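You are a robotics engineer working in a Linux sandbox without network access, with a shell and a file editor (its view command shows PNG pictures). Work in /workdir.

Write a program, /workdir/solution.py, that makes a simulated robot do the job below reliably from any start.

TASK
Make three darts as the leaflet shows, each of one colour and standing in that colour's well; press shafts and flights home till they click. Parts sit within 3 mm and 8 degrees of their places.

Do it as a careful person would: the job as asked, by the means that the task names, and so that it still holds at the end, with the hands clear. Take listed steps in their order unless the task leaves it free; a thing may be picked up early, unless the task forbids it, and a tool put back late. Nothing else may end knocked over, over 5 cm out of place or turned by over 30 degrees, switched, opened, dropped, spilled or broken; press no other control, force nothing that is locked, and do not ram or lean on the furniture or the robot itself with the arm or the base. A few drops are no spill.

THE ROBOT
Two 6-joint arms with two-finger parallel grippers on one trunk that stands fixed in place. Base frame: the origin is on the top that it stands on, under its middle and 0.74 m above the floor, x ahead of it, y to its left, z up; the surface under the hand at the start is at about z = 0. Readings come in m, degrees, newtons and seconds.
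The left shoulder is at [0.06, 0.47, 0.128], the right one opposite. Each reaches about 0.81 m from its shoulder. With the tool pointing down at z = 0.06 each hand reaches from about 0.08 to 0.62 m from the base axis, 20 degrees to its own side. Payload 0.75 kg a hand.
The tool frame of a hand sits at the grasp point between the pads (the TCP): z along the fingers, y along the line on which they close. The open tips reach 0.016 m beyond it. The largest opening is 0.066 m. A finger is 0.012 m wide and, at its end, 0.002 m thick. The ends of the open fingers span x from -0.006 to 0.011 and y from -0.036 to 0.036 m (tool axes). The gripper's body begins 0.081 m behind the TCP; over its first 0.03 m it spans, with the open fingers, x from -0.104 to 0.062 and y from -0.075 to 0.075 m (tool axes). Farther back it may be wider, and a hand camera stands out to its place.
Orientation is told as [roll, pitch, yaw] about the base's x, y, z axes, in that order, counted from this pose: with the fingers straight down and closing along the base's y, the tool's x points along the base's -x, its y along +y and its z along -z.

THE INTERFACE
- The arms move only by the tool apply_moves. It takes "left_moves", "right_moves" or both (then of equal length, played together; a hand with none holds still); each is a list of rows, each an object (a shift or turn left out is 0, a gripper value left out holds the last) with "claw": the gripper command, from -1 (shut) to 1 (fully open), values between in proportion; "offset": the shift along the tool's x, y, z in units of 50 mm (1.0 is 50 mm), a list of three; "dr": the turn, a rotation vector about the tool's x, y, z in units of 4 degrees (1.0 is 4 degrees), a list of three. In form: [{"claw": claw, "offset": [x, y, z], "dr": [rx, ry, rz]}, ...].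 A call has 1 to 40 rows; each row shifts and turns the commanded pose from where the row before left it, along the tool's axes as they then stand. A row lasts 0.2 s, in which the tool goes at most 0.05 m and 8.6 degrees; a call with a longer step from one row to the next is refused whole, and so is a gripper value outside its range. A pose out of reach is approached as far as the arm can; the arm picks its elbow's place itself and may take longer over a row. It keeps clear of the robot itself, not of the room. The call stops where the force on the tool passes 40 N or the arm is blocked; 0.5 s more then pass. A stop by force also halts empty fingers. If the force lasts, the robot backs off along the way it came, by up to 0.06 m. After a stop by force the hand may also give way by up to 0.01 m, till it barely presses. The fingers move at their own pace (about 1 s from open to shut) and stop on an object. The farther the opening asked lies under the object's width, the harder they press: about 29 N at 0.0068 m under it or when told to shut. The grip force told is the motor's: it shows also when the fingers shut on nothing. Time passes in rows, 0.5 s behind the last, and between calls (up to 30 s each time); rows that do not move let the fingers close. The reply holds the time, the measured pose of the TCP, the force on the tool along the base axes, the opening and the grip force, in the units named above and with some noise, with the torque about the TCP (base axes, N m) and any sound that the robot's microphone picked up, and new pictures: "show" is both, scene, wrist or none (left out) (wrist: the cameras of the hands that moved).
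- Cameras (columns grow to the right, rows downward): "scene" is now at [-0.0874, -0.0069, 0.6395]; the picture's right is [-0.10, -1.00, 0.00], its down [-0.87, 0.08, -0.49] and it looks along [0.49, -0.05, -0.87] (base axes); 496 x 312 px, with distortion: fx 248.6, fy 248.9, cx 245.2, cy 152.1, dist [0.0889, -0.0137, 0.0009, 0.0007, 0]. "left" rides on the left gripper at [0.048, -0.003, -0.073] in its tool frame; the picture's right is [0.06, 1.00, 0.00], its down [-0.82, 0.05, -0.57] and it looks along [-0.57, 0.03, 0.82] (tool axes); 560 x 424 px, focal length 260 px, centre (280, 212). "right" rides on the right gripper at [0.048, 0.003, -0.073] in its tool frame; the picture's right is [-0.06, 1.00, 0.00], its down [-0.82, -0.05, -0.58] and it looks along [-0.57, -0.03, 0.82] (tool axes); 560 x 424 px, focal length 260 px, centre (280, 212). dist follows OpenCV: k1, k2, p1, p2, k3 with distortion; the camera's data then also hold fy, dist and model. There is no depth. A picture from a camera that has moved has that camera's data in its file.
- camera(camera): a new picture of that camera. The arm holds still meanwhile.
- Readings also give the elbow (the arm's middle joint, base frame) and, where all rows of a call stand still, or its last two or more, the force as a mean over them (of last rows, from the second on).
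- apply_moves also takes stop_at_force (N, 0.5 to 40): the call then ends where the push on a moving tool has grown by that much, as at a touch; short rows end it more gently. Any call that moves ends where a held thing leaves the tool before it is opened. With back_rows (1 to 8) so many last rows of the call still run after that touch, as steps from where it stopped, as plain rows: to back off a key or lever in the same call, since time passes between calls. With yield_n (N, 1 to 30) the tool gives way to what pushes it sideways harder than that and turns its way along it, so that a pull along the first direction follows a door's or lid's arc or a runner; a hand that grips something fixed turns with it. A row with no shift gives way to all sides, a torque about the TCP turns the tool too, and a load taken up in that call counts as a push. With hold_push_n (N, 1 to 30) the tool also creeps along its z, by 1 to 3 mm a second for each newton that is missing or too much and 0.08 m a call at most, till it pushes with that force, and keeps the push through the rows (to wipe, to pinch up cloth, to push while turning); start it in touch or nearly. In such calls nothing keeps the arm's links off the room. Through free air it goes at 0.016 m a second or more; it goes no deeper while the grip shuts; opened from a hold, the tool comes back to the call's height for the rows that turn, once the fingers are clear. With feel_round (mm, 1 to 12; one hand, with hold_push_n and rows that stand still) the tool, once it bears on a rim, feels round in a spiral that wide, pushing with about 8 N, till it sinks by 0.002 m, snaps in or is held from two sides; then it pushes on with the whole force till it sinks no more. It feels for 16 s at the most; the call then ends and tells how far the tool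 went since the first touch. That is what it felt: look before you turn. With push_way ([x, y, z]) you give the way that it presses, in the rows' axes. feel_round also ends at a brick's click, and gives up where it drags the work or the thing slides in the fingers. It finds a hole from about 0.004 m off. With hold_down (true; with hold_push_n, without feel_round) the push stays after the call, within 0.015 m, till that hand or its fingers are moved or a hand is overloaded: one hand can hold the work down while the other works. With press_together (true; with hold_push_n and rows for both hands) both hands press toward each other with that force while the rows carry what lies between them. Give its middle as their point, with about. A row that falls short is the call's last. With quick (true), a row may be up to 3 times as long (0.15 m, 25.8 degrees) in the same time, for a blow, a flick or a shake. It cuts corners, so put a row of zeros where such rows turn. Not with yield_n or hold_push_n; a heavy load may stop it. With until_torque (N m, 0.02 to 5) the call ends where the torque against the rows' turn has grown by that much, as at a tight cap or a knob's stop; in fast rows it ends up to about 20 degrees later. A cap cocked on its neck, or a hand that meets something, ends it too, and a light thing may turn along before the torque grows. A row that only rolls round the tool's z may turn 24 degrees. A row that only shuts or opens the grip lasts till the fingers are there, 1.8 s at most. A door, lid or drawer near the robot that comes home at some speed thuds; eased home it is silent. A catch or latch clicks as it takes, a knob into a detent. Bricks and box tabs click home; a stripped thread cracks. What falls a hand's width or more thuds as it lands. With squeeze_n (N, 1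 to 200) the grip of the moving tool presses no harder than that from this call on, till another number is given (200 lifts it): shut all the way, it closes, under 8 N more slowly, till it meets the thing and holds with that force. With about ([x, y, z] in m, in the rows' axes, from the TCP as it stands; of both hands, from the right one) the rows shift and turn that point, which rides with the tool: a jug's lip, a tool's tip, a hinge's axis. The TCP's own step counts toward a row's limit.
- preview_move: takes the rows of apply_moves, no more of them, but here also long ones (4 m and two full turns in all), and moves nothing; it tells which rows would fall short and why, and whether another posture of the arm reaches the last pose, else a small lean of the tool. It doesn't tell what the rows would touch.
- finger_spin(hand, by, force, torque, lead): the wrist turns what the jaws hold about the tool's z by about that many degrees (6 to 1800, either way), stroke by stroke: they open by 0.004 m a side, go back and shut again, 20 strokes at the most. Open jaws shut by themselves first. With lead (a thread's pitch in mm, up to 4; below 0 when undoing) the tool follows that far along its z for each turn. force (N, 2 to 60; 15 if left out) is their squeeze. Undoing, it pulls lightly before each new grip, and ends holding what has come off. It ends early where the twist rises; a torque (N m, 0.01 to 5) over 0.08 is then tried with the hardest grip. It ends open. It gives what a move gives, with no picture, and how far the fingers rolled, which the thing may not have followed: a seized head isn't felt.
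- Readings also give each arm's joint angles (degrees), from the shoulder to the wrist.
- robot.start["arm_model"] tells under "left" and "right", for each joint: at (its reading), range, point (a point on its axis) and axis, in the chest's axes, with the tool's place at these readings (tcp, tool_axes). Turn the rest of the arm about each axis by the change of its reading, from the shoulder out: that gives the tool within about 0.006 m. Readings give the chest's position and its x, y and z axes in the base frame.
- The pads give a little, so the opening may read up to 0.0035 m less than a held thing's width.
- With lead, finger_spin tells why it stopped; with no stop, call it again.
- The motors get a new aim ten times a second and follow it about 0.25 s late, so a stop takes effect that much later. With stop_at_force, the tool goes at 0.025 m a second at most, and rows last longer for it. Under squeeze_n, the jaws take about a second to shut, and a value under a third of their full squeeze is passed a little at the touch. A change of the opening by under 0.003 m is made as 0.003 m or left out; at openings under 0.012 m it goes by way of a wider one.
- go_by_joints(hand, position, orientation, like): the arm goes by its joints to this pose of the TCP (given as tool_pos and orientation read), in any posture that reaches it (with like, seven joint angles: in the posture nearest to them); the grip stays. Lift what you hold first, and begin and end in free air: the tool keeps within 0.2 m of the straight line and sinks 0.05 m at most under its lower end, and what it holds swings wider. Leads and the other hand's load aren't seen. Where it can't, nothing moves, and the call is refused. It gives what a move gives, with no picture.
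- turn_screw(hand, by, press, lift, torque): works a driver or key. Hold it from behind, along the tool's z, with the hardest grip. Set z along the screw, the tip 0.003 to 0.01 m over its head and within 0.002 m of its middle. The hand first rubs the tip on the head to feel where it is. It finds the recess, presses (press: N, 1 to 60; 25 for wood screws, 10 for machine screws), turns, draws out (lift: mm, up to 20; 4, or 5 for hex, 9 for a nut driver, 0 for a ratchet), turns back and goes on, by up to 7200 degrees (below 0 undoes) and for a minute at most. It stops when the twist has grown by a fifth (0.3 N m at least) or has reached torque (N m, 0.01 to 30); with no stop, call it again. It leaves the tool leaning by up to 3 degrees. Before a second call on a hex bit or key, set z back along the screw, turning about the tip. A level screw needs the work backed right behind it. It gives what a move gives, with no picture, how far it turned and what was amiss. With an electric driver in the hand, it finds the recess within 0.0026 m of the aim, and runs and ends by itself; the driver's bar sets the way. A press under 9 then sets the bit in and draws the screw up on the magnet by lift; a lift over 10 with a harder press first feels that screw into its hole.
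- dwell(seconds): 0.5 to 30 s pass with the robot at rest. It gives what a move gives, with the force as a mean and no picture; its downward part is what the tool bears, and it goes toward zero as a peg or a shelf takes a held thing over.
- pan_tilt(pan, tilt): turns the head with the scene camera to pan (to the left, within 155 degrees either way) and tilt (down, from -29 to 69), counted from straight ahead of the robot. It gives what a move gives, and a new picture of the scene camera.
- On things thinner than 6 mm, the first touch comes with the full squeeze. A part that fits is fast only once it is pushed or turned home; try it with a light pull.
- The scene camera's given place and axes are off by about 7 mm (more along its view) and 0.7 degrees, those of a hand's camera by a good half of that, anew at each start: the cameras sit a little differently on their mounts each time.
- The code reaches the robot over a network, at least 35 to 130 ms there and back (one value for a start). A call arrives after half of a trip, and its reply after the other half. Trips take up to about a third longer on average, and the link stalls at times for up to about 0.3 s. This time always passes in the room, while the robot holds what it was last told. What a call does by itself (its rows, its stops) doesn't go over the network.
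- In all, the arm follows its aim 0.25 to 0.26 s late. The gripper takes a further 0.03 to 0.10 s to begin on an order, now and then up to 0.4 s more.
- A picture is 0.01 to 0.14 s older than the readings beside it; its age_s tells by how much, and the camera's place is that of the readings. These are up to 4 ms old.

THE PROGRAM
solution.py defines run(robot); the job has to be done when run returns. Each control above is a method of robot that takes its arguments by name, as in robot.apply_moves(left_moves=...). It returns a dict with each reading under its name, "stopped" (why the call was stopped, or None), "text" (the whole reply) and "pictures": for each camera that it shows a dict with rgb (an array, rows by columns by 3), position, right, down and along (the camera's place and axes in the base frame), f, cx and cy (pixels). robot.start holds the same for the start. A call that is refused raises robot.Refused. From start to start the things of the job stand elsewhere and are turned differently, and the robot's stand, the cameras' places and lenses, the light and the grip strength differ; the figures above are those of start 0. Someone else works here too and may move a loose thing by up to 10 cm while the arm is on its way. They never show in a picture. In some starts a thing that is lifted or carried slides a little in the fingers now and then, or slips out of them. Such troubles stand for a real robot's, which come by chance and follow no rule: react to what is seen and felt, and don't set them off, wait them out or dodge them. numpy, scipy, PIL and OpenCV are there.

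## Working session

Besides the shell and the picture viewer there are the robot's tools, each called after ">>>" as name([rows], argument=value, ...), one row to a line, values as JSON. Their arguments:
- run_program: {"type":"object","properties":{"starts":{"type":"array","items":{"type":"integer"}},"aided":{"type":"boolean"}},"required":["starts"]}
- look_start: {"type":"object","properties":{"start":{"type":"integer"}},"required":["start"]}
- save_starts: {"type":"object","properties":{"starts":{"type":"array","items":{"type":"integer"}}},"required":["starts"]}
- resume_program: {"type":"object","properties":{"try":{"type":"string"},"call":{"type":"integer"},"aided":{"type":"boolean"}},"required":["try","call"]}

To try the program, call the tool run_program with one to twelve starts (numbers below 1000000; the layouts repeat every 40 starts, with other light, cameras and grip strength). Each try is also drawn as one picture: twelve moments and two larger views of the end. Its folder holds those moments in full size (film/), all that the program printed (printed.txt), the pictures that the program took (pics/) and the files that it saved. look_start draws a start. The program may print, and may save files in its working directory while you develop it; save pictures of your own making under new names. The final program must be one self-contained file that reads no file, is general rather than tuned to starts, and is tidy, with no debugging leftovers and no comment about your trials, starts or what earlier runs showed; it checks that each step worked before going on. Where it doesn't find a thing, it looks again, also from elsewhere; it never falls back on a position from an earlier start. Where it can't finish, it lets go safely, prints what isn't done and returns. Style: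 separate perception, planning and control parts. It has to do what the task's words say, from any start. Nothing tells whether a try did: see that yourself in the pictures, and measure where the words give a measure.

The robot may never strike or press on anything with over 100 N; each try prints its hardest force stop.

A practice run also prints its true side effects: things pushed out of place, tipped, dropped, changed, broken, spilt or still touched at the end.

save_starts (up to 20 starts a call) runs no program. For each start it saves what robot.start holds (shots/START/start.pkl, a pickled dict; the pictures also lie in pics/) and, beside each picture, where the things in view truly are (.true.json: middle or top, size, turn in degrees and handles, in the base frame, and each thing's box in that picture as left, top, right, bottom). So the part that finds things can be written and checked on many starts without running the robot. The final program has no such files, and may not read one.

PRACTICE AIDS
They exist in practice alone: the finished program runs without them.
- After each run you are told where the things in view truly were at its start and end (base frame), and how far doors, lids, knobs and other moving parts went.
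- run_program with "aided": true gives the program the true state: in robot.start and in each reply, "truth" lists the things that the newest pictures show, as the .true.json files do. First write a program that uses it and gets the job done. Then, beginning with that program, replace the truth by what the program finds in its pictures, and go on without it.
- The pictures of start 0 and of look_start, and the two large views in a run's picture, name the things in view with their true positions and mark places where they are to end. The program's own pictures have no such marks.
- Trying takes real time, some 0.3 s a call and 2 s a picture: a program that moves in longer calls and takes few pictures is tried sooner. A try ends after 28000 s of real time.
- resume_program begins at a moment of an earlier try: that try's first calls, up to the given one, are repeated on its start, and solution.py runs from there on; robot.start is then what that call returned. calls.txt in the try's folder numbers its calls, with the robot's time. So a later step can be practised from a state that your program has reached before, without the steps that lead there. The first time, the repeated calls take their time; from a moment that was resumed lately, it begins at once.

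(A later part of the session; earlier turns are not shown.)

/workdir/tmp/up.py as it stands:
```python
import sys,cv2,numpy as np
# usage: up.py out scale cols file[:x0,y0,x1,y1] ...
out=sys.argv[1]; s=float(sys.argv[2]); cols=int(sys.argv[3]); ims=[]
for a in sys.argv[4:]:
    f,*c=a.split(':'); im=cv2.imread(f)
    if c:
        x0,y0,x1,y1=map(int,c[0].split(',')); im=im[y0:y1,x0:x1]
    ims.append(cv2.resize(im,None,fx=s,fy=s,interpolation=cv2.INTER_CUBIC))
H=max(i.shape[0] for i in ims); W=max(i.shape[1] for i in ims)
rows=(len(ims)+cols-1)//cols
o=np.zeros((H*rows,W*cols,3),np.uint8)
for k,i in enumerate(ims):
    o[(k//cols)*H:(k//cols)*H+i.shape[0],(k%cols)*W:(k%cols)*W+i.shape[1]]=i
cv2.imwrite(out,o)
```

View /workdir/tmp/a.png

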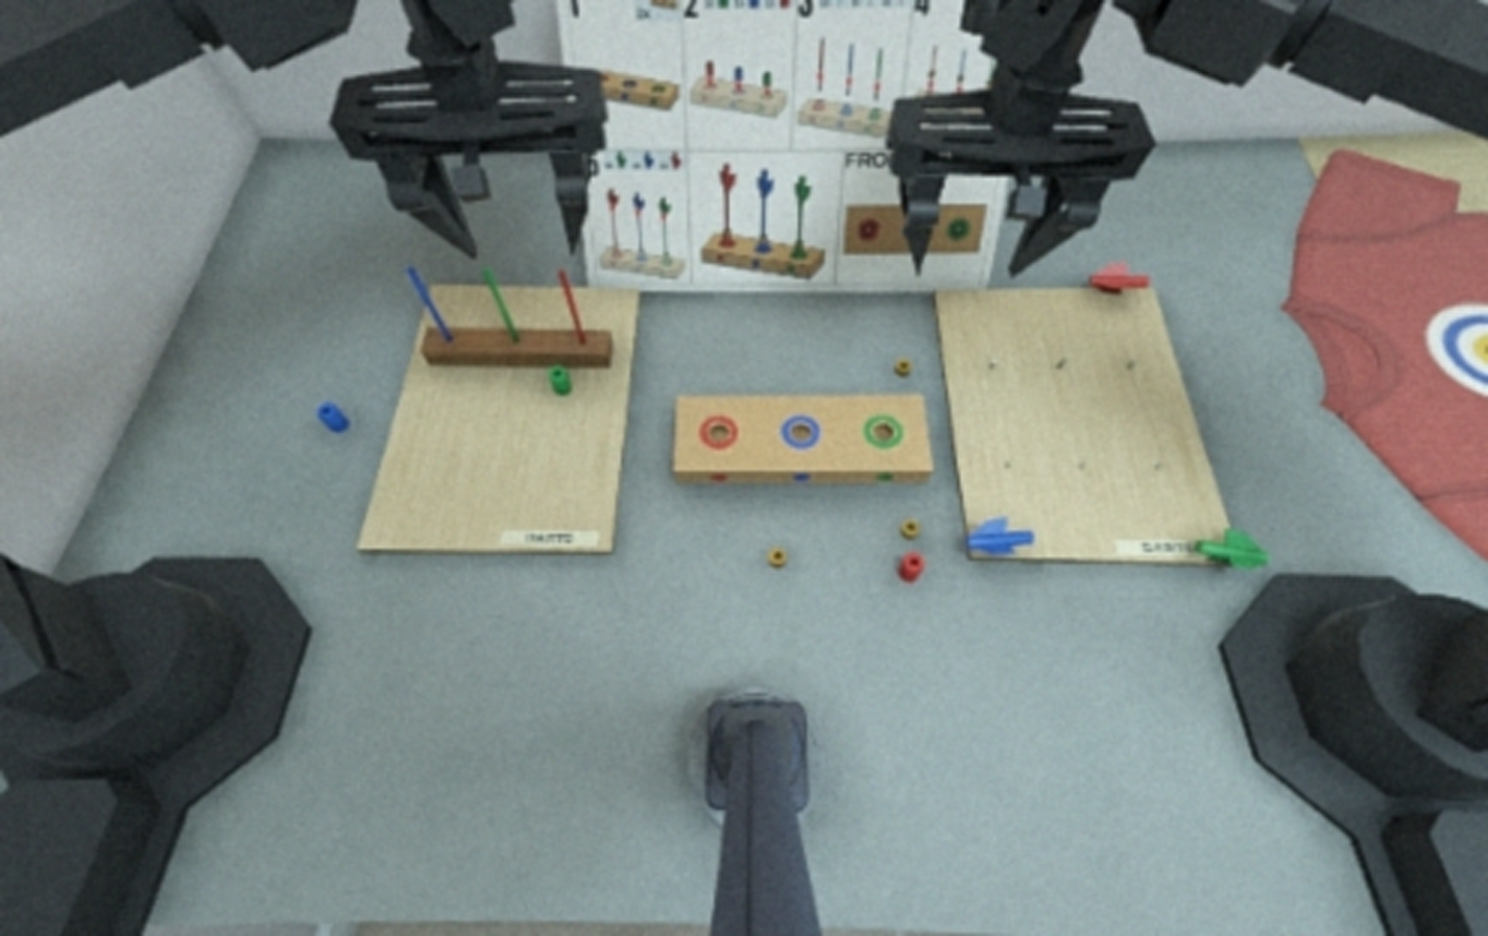

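```bash
cd /workdir; python3 - <<'E'
import json,glob
for s in range(20,40):
    T={}
    d=json.load(open(f'shots/{s}/pics/000_scene.true.json'))['things']
    print(s,len(d))
    print('   ',' | '.join(f"{t['name'].replace('dart ','').replace('brass ','')} {t['centre'][0]:.2f},{t['centre'][1]:.2f},{t['centre'][2]:.3f} y{t['yaw']:.0f} t{t['tilt']}" for t in sorted(d,key=lambda t:t['name'].split()[-1]) if 'dart shaft' not in t['name'] and 'board' not in t['name'] and 'leaf' not in t['name']))
E
python3 tmp/up.py tmp/a.png 1 4 $(for i in 0 2 3 4 5 6 7 8 9 10 11 12 13 14 15 16; do echo shots/$i/pics/000_scene.png; done)
```

```text
20 15
    collar 0.24,-0.18,0.015 y-73 t0 | collar 0.36,-0.17,0.015 y34 t0 | red flight 0.43,-0.36,0.023 y-5 t84 | blue flight 0.24,-0.42,0.014 y-176 t84 | green flight 0.17,-0.35,0.011 y43 t84 | red nose 0.18,-0.01,0.014 y-160 t0 | blue nose 0.40,-0.10,0.014 y-53 t0 | green nose 0.22,0.17,0.023 y109 t0 | stand 0.27,-0.01,0.016 y-83 t0
21 15
    collar 0.13,0.04,0.006 y-54 t0 | collar 0.18,-0.35,0.015 y59 t0 | red flight 0.34,-0.43,0.011 y102 t85 | blue flight 0.44,-0.31,0.023 y128 t84 | green flight 0.36,-0.18,0.014 y39 t84 | red nose 0.43,0.14,0.023 y133 t0 | blue nose 0.35,-0.03,0.014 y-37 t0 | green nose 0.18,0.23,0.023 y55 t0 | stand 0.27,-0.06,0.016 y-86 t0
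22 15
    collar 0.40,-0.26,0.015 y-67 t0 | collar 0.23,-0.20,0.015 y119 t0 | red flight 0.39,-0.06,0.014 y-73 t84 | blue flight 0.41,0.03,0.014 y129 t84 | green flight 0.26,-0.45,0.007 y37 t87 | red nose 0.42,0.16,0.023 y-1 t0 | blue nose 0.55,0.40,0.014 y-108 t0 | green nose 0.36,0.07,0.014 y33 t0 | stand 0.28,-0.02,0.016 y-89 t0
23 16
    collar 0.43,-0.30,0.015 y135 t0 | collar 0.21,-0.28,0.015 y-89 t0 | collar 0.18,-0.31,0.007 y-86 t90 | red flight 0.30,-0.40,0.023 y-72 t84 | blue flight 0.40,-0.44,0.014 y-170 t84 | green flight 0.31,-0.26,0.023 y-116 t84 | red nose 0.16,0.01,0.014 y-54 t0 | blue nose 0.36,0.18,0.023 y-10 t0 | green nose 0.16,0.17,0.009 y89 t90 | stand 0.30,-0.03,0.016 y-98 t0
24 16
    collar 0.30,-0.39,0.015 y3 t0 | collar 0.15,0.07,0.006 y-178 t0 | collar 0.43,-0.07,0.006 y-96 t0 | red flight 0.41,-0.28,0.023 y-103 t84 | blue flight 0.17,-0.10,0.014 y-143 t84 | green flight 0.42,-0.35,0.023 y159 t84 | red nose 0.43,0.41,0.014 y-102 t0 | blue nose 0.20,0.20,0.023 y177 t0 | green nose 0.17,0.03,0.014 y-152 t0 | stand 0.29,-0.03,0.016 y-83 t0
25 16
    collar 0.35,-0.46,0.006 y-11 t0 | collar 0.35,0.07,0.006 y124 t0 | collar 0.19,-0.30,0.015 y69 t0 | red flight 0.40,-0.12,0.014 y50 t84 | blue flight 0.24,-0.17,0.007 y-55 t87 | green flight 0.19,-0.17,0.014 y-62 t84 | red nose 0.34,0.44,0.014 y-92 t0 | blue nose 0.20,0.31,0.023 y47 t0 | green nose 0.27,0.19,0.023 y177 t0 | stand 0.24,-0.01,0.016 y-84 t0
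26 15
    collar 0.19,-0.34,0.015 y34 t0 | collar 0.45,-0.30,0.015 y120 t0 | red flight 0.36,-0.12,0.014 y75 t84 | blue flight 0.35,-0.45,0.014 y158 t84 | green flight 0.42,0.00,0.014 y-162 t84 | red nose 0.44,0.28,0.023 y43 t0 | blue nose 0.12,0.04,0.014 y83 t0 | green nose 0.30,0.35,0.023 y68 t0 | stand 0.24,-0.02,0.016 y-92 t0
27 15
    collar 0.38,0.02,0.006 y0 t0 | collar 0.38,-0.19,0.015 y177 t0 | red flight 0.46,-0.27,0.023 y159 t84 | blue flight 0.24,-0.25,0.023 y58 t84 | green flight 0.29,-0.42,0.009 y-28 t97 | red nose 0.39,-0.06,0.014 y-87 t0 | blue nose 0.41,0.34,0.023 y-77 t0 | green nose 0.27,0.17,0.023 y-162 t0 | stand 0.29,-0.03,0.016 y-85 t0
28 16
    collar 0.17,-0.01,0.006 y-112 t0 | collar 0.33,-0.44,0.006 y-57 t0 | collar 0.17,-0.19,0.015 y-156 t0 | red flight 0.29,-0.16,0.007 y-120 t87 | blue flight 0.43,-0.15,0.007 y-112 t87 | green flight 0.38,-0.05,0.014 y-149 t84 | red nose 0.42,0.44,0.014 y22 t0 | blue nose 0.22,0.33,0.023 y38 t0 | green nose 0.44,0.10,0.014 y97 t0 | stand 0.28,-0.02,0.016 y-92 t0
29 15
    collar 0.29,-0.49,0.006 y144 t0 | collar 0.31,-0.19,0.015 y18 t0 | red flight 0.43,-0.38,0.023 y131 t84 | blue flight 0.38,-0.14,0.014 y39 t84 | green flight 0.21,-0.25,0.023 y103 t84 | red nose 0.21,0.20,0.023 y-158 t0 | blue nose 0.46,0.34,0.023 y-16 t0 | green nose 0.18,-0.00,0.014 y99 t0 | stand 0.27,-0.03,0.016 y-99 t0
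30 14
    collar 0.33,-0.24,0.015 y172 t0 | red flight 0.18,-0.29,0.023 y-85 t84 | blue flight 0.33,-0.42,0.007 y-87 t87 | green flight 0.41,-0.13,0.014 y151 t84 | red nose 0.41,0.05,0.014 y-5 t0 | blue nose 0.34,0.04,0.014 y78 t0 | green nose 0.17,-0.04,0.014 y58 t0 | stand 0.26,-0.03,0.016 y-91 t0
31 16
    collar 0.18,-0.30,0.015 y46 t0 | collar 0.41,-0.33,0.015 y-112 t0 | collar 0.20,-0.38,0.015 y175 t0 | red flight 0.43,-0.38,0.023 y-47 t84 | blue flight 0.40,-0.10,0.014 y10 t84 | green flight 0.34,-0.45,0.014 y178 t84 | red nose 0.41,0.06,0.014 y74 t0 | blue nose 0.35,0.02,0.014 y-59 t0 | green nose 0.42,0.20,0.023 y-11 t0 | stand 0.24,-0.01,0.016 y-82 t0
32 16
    collar 0.17,-0.25,0.015 y179 t0 | collar 0.50,-0.30,0.006 y51 t0 | collar 0.20,-0.40,0.007 y-2 t90 | red flight 0.18,-0.31,0.023 y-32 t84 | blue flight 0.42,-0.07,0.014 y-95 t84 | green flight 0.33,-0.45,0.014 y72 t84 | red nose 0.41,0.18,0.023 y50 t0 | blue nose 0.28,0.26,0.023 y31 t0 | green nose 0.36,0.07,0.014 y-106 t0 | stand 0.26,-0.00,0.016 y-92 t0
33 16
    collar 0.40,-0.48,0.006 y103 t0 | collar 0.20,-0.34,0.015 y58 t0 | collar 0.21,-0.22,0.015 y-89 t0 | red flight 0.45,-0.31,0.023 y13 t84 | blue flight 0.28,-0.46,0.014 y-167 t84 | green flight 0.42,-0.09,0.014 y80 t84 | red nose 0.35,0.10,0.009 y-3 t90 | blue nose 0.41,0.05,0.014 y-176 t0 | green nose 0.21,-0.05,0.014 y-29 t0 | stand 0.29,-0.04,0.016 y-94 t0
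34 16
    collar 0.42,-0.15,0.006 y46 t0 | collar 0.40,-0.48,0.006 y-108 t0 | collar 0.10,-0.35,0.006 y-14 t0 | red flight 0.44,-0.39,0.023 y16 t84 | blue flight 0.18,-0.04,0.014 y-16 t84 | green flight 0.17,0.02,0.014 y127 t84 | red nose 0.23,0.28,0.023 y146 t0 | blue nose 0.39,0.01,0.014 y-170 t0 | green nose 0.36,0.24,0.023 y115 t0 | stand 0.27,-0.02,0.016 y-94 t0
35 15
    collar 0.19,-0.39,0.015 y-93 t0 | collar 0.35,-0.07,0.006 y-38 t0 | red flight 0.16,-0.23,0.011 y-20 t92 | blue flight 0.23,-0.20,0.023 y-165 t84 | green flight 0.27,-0.33,0.023 y32 t84 | red nose 0.27,0.11,0.009 y176 t90 | blue nose 0.19,0.30,0.023 y121 t0 | green nose 0.40,0.18,0.023 y-1 t0 | stand 0.26,-0.02,0.016 y-94 t0
36 16
    collar 0.41,0.03,0.006 y-78 t0 | collar 0.39,-0.25,0.015 y-21 t0 | collar 0.31,-0.40,0.015 y-55 t0 | red flight 0.43,-0.38,0.023 y-36 t84 | blue flight 0.19,-0.11,0.014 y-158 t84 | green flight 0.48,-0.27,0.023 y21 t84 | red nose 0.19,0.30,0.023 y-53 t0 | blue nose 0.24,0.28,0.023 y50 t0 | green nose 0.43,0.44,0.014 y-103 t0 | stand 0.29,-0.04,0.016 y-88 t0
37 15
    collar 0.40,-0.37,0.015 y-174 t0 | collar 0.18,-0.35,0.015 y80 t0 | red flight 0.46,-0.28,0.023 y80 t84 | blue flight 0.38,-0.12,0.014 y65 t84 | green flight 0.43,-0.22,0.023 y-56 t84 | red nose 0.19,-0.13,0.014 y160 t0 | blue nose 0.41,0.34,0.023 y115 t0 | green nose 0.17,0.18,0.023 y-90 t0 | stand 0.28,-0.03,0.016 y-86 t0
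38 14
    collar 0.42,-0.20,0.015 y-121 t0 | red flight 0.38,-0.22,0.023 y-123 t84 | blue flight 0.26,-0.25,0.023 y155 t84 | green flight 0.19,-0.43,0.014 y52 t84 | red nose 0.18,-0.09,0.014 y128 t0 | blue nose 0.36,0.34,0.023 y-67 t0 | green nose 0.17,-0.02,0.014 y-16 t0 | stand 0.28,-0.01,0.016 y-85 t0
39 15
    collar 0.25,-0.41,0.015 y162 t0 | collar 0.30,-0.23,0.015 y-82 t0 | red flight 0.45,-0.29,0.023 y-139 t84 | blue flight 0.43,-0.15,0.014 y-154 t84 | green flight 0.35,-0.11,0.014 y89 t84 | red nose 0.19,0.25,0.023 y112 t0 | blue nose 0.37,0.41,0.014 y160 t0 | green nose 0.32,0.28,0.023 y8 t0 | stand 0.26,-0.04,0.016 y-85 t0
```

View /workdir/tmp/a.png

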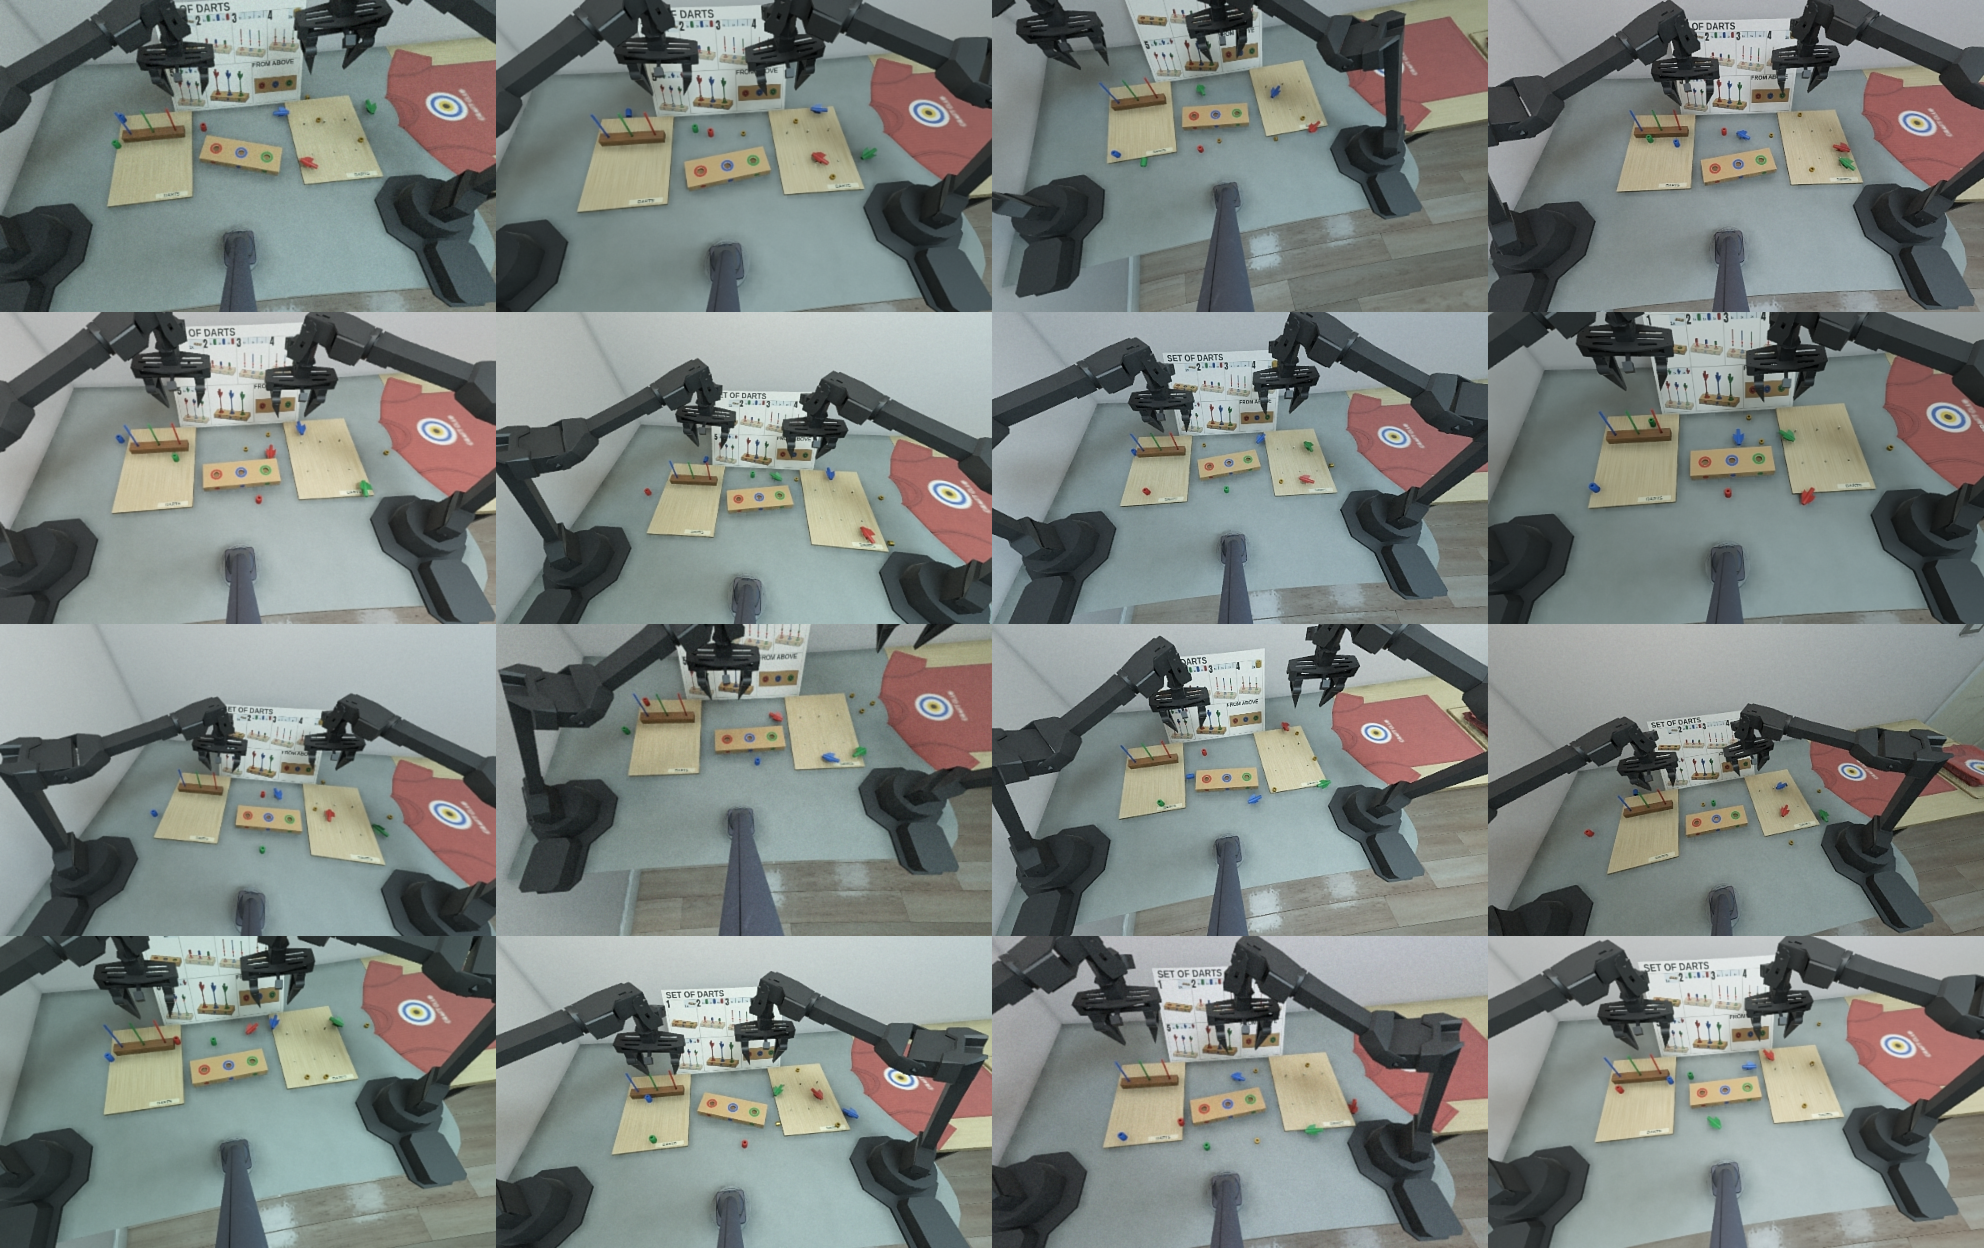

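```bash
cd /workdir; cat > solution.py <<'E'
import numpy as np, os, sys, pickle, time
from scipy.spatial.transform import Rotation as Rot
R0=np.diag([-1.,1,-1])
def Rof(o): return Rot.from_euler('xyz',o,degrees=True).as_matrix()@R0
def pose(r,h): return np.array(r[h+'_tool_pos']),Rof(r[h+'_orientation'])
def rows(p0,Ra,p1,Rb,claw=None,step=0.03,ang=7):
    rv=Rot.from_matrix(Ra.T@Rb).as_rotvec()
    n=max(1,int(np.ceil(max(np.linalg.norm(p1-p0)/step,np.degrees(np.linalg.norm(rv))/ang))))
    out=[];R=Ra
    for i in range(n):
        row={'offset':list(R.T@(p1-p0)/n/0.05),'dr':list(np.degrees(rv)/n/4)}
        if claw is not None: row['claw']=claw
        out.append(row); R=R@Rot.from_rotvec(rv/n).as_matrix()
    return out
def run(robot):
    print(os.getcwd(),os.listdir('.'),os.path.exists('/workdir/shots'),os.cpu_count())
    print([a for a in dir(robot) if not a.startswith('_')])
    r=robot.start
    cmd={h:pose(r,h) for h in('left','right')}
    log=[]
    def go(h,p,o,show='wrist',**k):
        p=np.array(p,float);R=Rof(o)
        r=robot.apply_moves(**{h+'_moves':rows(*cmd[h],p,R,**k)},show=show)
        cmd[h]=(p,R)
        print(h,p,o,'->',r[h+'_tool_pos'],r[h+'_orientation'],r[h+'_contact_force'],r[h+'_joint angles'],r['clock'],r['stopped'])
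        log.append(r)
        return r
    r=go('right',[0.3,-0.3,0.25],[0,0,0],show='none')
    print(r['text']); print(r.keys())
    go('left',[0.30,0.0,0.20],[0,-20,0])
    go('left',[0.36,0.07,0.20],[0,-30,0])
    go('left',[0.36,-0.12,0.20],[0,-30,0])
    go('left',[0.36,-0.12,0.12],[0,-20,0])
    go('left',[0.36,0.07,0.12],[0,-20,0])
    go('left',[0.30,0.2,0.25],[0,0,0],show='none')
    go('right',[0.3,-0.3,0.25],[0,0,0],show='none')
    go('right',[0.20,-0.2,0.08],[0,0,0])
    go('right',[0.19,-0.2,0.06],[0,0,0])
    go('right',[0.18,-0.135,0.05],[0,0,0])
    go('right',[0.18,-0.135,0.05],[0,0,0],claw=-1)
    r=robot.dwell(seconds=1);print(r['text'])
    go('right',[0.28,-0.10,0.07],[0,0,0],claw=-1)
    r=robot.pan_tilt(pan=0,tilt=45); print(r['text'])
    pickle.dump(log,open('log.pkl','wb'))
E
```

```text
(no output)
```

>>> run_program(starts=[1], aided=true)

```text
start 1: the program ran to its end; ended at 23 s after 15 calls; force stops 0; side effects: none; picture: runs/004_start1/film.png
truly, at the start (base frame, m): dart stand middle [0.279, -0.038, 0.016], turned -89.0 degrees; red dart nose middle [0.157, -0.13, 0.014], turned -27.0 degrees; brass collar middle [0.166, -0.017, 0.006], turned -60.0 degrees; blue dart nose middle [0.299, 0.401, 0.014], turned 172.0 degrees; brass collar middle [0.371, -0.143, 0.006], turned 67.0 degrees; green dart nose middle [0.339, 0.192, 0.023], turned -129.0 degrees; brass collar middle [0.196, -0.135, 0.006], turned -59.0 degrees; red dart shaft middle [0.38, 0.173, 0.071], turned -90.0 degrees; red dart flight middle [0.462, -0.36, 0.023], turned -8.0 degrees; blue dart shaft middle [0.38, 0.303, 0.071], turned -90.0 degrees; blue dart flight middle [0.178, -0.204, 0.023], turned 4.0 degrees; green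 dart shaft middle [0.38, 0.238, 0.071], turned -90.0 degrees; green dart flight middle [0.172, -0.385, 0.023], turned 173.0 degrees; shaft board middle [0.32, 0.238, 0.017], turned -90.0 degrees; flight board middle [0.32, -0.293, 0.011], turned -90.0 degrees; dart leaflet middle [0.566, -0.028, 0.133], turned -90.0 degrees
truly, at the end (base frame, m): dart stand middle [0.279, -0.038, 0.016], turned -89.0 degrees; red dart nose middle [0.157, -0.13, 0.014], turned -27.0 degrees; brass collar middle [0.166, -0.017, 0.006], turned -60.0 degrees; blue dart nose middle [0.299, 0.401, 0.014], turned 172.0 degrees; green dart nose middle [0.339, 0.192, 0.023], turned -129.0 degrees; brass collar middle [0.196, -0.135, 0.006], turned -59.0 degrees; red dart shaft middle [0.38, 0.173, 0.071], turned -90.0 degrees; red dart flight middle [0.462, -0.36, 0.023], turned -8.0 degrees; blue dart shaft middle [0.38, 0.303, 0.071], turned -90.0 degrees; blue dart flight middle [0.178, -0.204, 0.023], turned 4.0 degrees; green dart shaft middle [0.38, 0.238, 0.071], turned -90.0 degrees; green dart flight middle [0.172, -0.385, 0.023], turned 173.0 degrees; flight board middle [0.32, -0.293, 0.011], turned -90.0 degrees; shaft board middle [0.32, 0.238, 0.017], turned -90.0 degrees; dart leaflet middle [0.566, -0.028, 0.133], turned -90.0 degrees
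, -2.9] [39.3, -8.9, 0.0, 97.1, 0.0, 92.4, 39.4] 11.8 None
right [ 0.3  -0.3   0.25] [0, 0, 0] -> [0.3008, -0.2995, 0.2493] [0.1, 0.2, 0.1] [4.3, 2.2, 1.6] [35.1, -12.0, 0.0, 99.1, 0.2, 93.0, 34.9] 12.6 None
right [ 0.2  -0.2   0.08] [0, 0, 0] -> [0.2021, -0.1987, 0.0855] [0.5, -0.5, 0.1] [0.5, 0.8, 3.5] [62.5, -3.4, 0.0, 122.5, -0.2, 60.3, 62.4] 14.7 None
right [ 0.19 -0.2   0.06] [0, 0, 0] -> [0.1926, -0.1985, 0.0654] [0.5, -0.5, 0.1] [0.5, 0.6, 3.2] [64.1, -2.0, 0.0, 125.3, -0.2, 56.0, 64.2] 15.5 None
right [ 0.18  -0.135  0.05 ] [0, 0, 0] -> [0.1805, -0.1378, 0.0511] [-0.1, -0.3, 0.1] [-1.6, -5.7, -0.4] [70.2, 8.5, 0.0, 115.0, -0.3, 56.6, 70.2] 16.7 None
right [ 0.18  -0.135  0.05 ] [0, 0, 0] -> [0.1807, -0.1373, 0.0512] [-0.1, -0.3, 0.1] [-0.5, -3.6, 0.6] [70.2, 8.5, 0.0, 114.9, -0.4, 56.6, 70.2] 18.3 None
clock: 19.9
left_tool_pos: [0.2998, 0.2735, 0.2456]
left_orientation: [0.1, 0.3, 0.2]
left_contact_force: [1.3, -1.9, -1.7]
left_mean force: [1.34, -1.21, -2.0]
left_ft_torque: [-0.04, -0.15, 0.01]
left_opening: 0.0659
left_grip_force: 0.0
left_joint angles: [39.2, -9.1, 0.0, 96.9, 0.1, 92.5, 39.4]
left_elbow: [0.0689, 0.463, 0.434]
right_tool_pos: [0.1809, -0.137, 0.051]
right_orientation: [0.0, -0.3, 0.1]
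right_contact_force: [-1.1, -2.7, -0.3]
right_mean force: [-1.07, -3.51, 0.16]
right_ft_torque: [-0.08, 0.08, -0.01]
right_opening: 0.0
right_grip_force: 21.5
right_joint angles: [70.2, 8.5, 0.0, 114.8, -0.4, 56.6, 70.2]
right_elbow: [0.0951, -0.3729, 0.4158]
chest position: [0.0002, 0.0, 0.128]
chest axes: [[1.0, 0.0, 0.0], [0.0, 1.0, 0.0], [0.0, 0.0, 1.0]]
head pan, tilt: [1.6, 61.7]
right [ 0.28 -0.1   0.07] [0, 0, 0] -> [0.2803, -0.1021, 0.0719] [0.0, -0.4, 0.0] [-4.5, -6.5, -0.8] [59.2, 18.9, 0.0, 94.9, -0.4, 66.0, 59.3] 21.2 None
clock: 22.5
left_tool_pos: [0.2999, 0.2738, 0.2461]
left_orientation: [0.1, 0.2, 0.2]
left_contact_force: [1.5, -1.0, -0.7]
left_ft_torque: [-0.02, -0.14, 0.02]
left_opening: 0.0659
left_grip_force: 0.1
left_joint angles: [39.2, -9.2, 0.0, 96.9, 0.1, 92.6, 39.4]
left_elbow: [0.0689, 0.463, 0.434]
right_tool_pos: [0.2805, -0.1016, 0.072]
right_orientation: [0.0, -0.4, 0.0]
right_contact_force: [-3.8, -6.9, -0.9]
right_ft_torque: [0.1, -0.16, -0.01]
right_opening: 0.0
right_grip_force: 21.8
right_joint angles: [59.2, 19.0, 0.0, 94.7, -0.3, 66.1, 59.3]
right_elbow: [0.1392, -0.3381, 0.3921]
chest position: [0.0002, 0.0, 0.128]
chest axes: [[1.0, 0.0, 0.0], [0.0, 1.0, 0.0], [0.0, 0.0, 1.0]]
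head pan, tilt: [0.1, 45.1]
```

```bash
cd /workdir/runs/004_start1; ls -R . | head -70; head -50 printed.txt; cat calls.txt
```

```text
.:
calls.txt
film
film.png
log.pkl
pics
printed.txt
solution.py

./film:
00_0s.png
01_0s.png
02_7s.png
03_7s.png
04_12s.png
05_12s.png
06_18s.png
07_18s.png
08_22s.png
09_22s.png
10_23s.png
11_23s.png

./pics:
000_left.json
000_left.png
000_right.json
000_right.png
000_scene.json
000_scene.png
002_left.json
002_left.png
003_left.json
003_left.png
004_left.json
004_left.png
006_left.json
006_left.png
007_left.json
007_left.png
011_right.json
011_right.png
012_right.json
012_right.png
013_right.json
013_right.png
014_right.json
014_right.png
017_right.json
017_right.png
018_scene.json
018_scene.png
/workdir/runs/004_start1 ['.link', 'solution.py', 'printed.txt', 'pics'] True 2
['Refused', 'start']
right [ 0.3  -0.3   0.25] [0, 0, 0] -> [0.3029, -0.2981, 0.2498] [0.2, 0.1, 0.1] [4.6, 4.7, 3.1] [35.1, -11.6, 0.0, 98.6, 0.3, 93.0, 35.0] 1.8 None
clock: 1.8
left_tool_pos: [0.3092, 0.1701, 0.248]
left_orientation: [0.7, 0.6, -0.2]
left_contact_force: [1.1, -2.0, 2.3]
left_ft_torque: [0.14, 0.06, 0.01]
left_opening: 0.0659
left_grip_force: 0.1
left_joint angles: [50.2, 6.8, 0.0, 77.7, 0.0, 96.5, 50.0]
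left_elbow: [0.1198, 0.3969, 0.419]
right_tool_pos: [0.3029, -0.2981, 0.2498]
right_orientation: [0.2, 0.1, 0.1]
right_contact_force: [4.6, 4.7, 3.1]
right_ft_torque: [0.05, -0.21, -0.01]
right_opening: 0.0659
right_grip_force: 0.1
right_joint angles: [35.1, -11.6, 0.0, 98.6, 0.3, 93.0, 35.0]
right_elbow: [0.0581, -0.471, 0.434]
right joints allow a turn about the tool's z of: [140.0, -210.0]
chest position: [0.0002, 0.0, 0.128]
chest axes: [[1.0, 0.0, 0.0], [0.0, 1.0, 0.0], [0.0, 0.0, 1.0]]
head pan, tilt: [1.6, 61.7]
dict_keys(['stopped', 'text', 'clock', 'left_tool_pos', 'left_orientation', 'left_contact_force', 'left_ft_torque', 'left_opening', 'left_grip_force', 'left_joint angles', 'left_elbow', 'right_tool_pos', 'right_orientation', 'right_contact_force', 'right_ft_torque', 'right_opening', 'right_grip_force', 'right_joint angles', 'right_elbow', "right joints allow a turn about the tool's z of", 'chest position', 'chest axes', 'head pan, tilt', 'truth', 'pictures'])
left [0.3 0.  0.2] [0, -20, 0] -> [0.298, 0.0015, 0.2003] [0.3, -19.8, -0.3] [-3.5, 10.9, -5.1] [70.0, 29.7, 0.0, 54.7, -18.6, 88.9, 69.0] 3.5 None
left [0.36 0.07 0.2 ] [0, -30, 0] -> [0.3593, 0.0666, 0.1926] [1.1, -29.4, -0.3] [4.7, -9.2, 2.4] [63.7, 19.2, 0.0, 75.7, -27.7, 74.0, 68.8] 4.9 None
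left [ 0.36 -0.12  0.2 ] [0, -30, 0] -> [0.359, -0.0462, 0.2001] [0.2, -30.1, -0.2] [-1.8, 5.1, -0.3] [68.9, 53.0, 0.0, 15.1, -28.3, 99.1, 61.0] 6.6 None
left [ 0.36 -0.12  0.12] [0, -20, 0] -> [0.3604, -0.0459, 0.1118] [1.0, -20.1, -0.3] [6.2, -13.2, 1.2] [65.9, 50.5, 0.0, 34.3, -18.6, 87.6, 65.3] 7.8 None
left [0.36 0.07 0.12] [0, -20, 0] -> [0.3601, 0.1427, 0.1136] [0.4, -19.6, 0.3] [4.9, -7.5, -0.8] [54.7, 12.5, 0.0, 98.3, -18.9, 59.4, 63.2] 9.8 None
left [0.3  0.2  0.25] [0, 0, 0] -> [0.3001, 0.2735, 0.2432] [0.4, 0.4, 0.2] [0.3, -0.9, -2.9] [39.3, -8.9, 0.0, 97.1, 0.0, 92.4, 39.4] 11.8 None
right [ 0.3  -0.3   0.25] [0, 0, 0] -> [0.3008, -0.2995, 0.2493] [0.1, 0.2, 0.1] [4.3, 2.2, 1.6] [35.1, -12.0, 0.0, 99.1, 0.2, 93.0, 34.9] 12.6 None
right [ 0.2  -0.2   0.08] [0, 0, 0] -> [0.2021, -0.1987, 0.0855] [0.5, -0.5, 0.1] [0.5, 0.8, 3.5] [62.5, -3.4, 0.0, 122.5, -0.2, 60.3, 62.4] 14.7 None
right [ 0.19 -0.2   0.06] [0, 0, 0] -> [0.1926, -0.1985, 0.0654] [0.5, -0.5, 0.1] [0.5, 0.6, 3.2] [64.1, -2.0, 0.0, 125.3, -0.2, 56.0, 64.2] 15.5 None
right [ 0.18  -0.135  0.05 ] [0, 0, 0] -> [0.1805, -0.1378, 0.0511] [-0.1, -0.3, 0.1] [-1.6, -5.7, -0.4] [70.2, 8.5, 0.0, 115.0, -0.3, 56.6, 70.2] 16.7 None
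right [ 0.18  -0.135  0.05 ] [0, 0, 0] -> [0.1807, -0.1373, 0.0512] [-0.1, -0.3, 0.1] [-0.5, -3.6, 0.6] [70.2, 8.5, 0.0, 114.9, -0.4, 56.6, 70.2] 18.3 None
clock: 19.9
left_tool_pos: [0.2998, 0.2735, 0.2456]
left_orientation: [0.1, 0.3, 0.2]
left_contact_force: [1.3, -1.9, -1.7]
left_mean force: [1.34, -1.21, -2.0]
left_ft_torque: [-0.04, -0.15, 0.01]
left_opening: 0.0659
left_grip_force: 0.0
left_joint angles: [39.2, -9.1, 0.0, 96.9, 0.1, 92.5, 39.4]
left_elbow: [0.0689, 0.463, 0.434]
right_tool_pos: [0.1809, -0.137, 0.051]
right_orientation: [0.0, -0.3, 0.1]
right_contact_force: [-1.1, -2.7, -0.3]
right_mean force: [-1.07, -3.51, 0.16]
1 1.8 s apply_moves
2 3.5 s apply_moves
3 4.9 s apply_moves
4 6.6 s apply_moves
5 7.8 s apply_moves
6 9.8 s apply_moves
7 11.8 s apply_moves
8 12.6 s apply_moves
9 14.7 s apply_moves
10 15.5 s apply_moves
11 16.7 s apply_moves
12 18.3 s apply_moves
13 19.9 s dwell
14 21.2 s apply_moves
15 22.5 s pan_tilt
```

```bash
cd /workdir; python3 - <<'E'
import cv2,numpy as np
P='runs/004_start1/pics/'
ims=[cv2.resize(cv2.rotate(cv2.imread(P+f'{n}_left.png'),cv2.ROTATE_180),None,fx=1.7,fy=1.7,interpolation=cv2.INTER_CUBIC) for n in('002','003','004','006')]
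cv2.imwrite('tmp/a.png',np.vstack([np.hstack(ims[:2]),np.hstack(ims[2:])]))
E
python3 tmp/up.py tmp/b.png 1.7 2 runs/004_start1/pics/01[2347]_right.png
```

```text
(no output)
```

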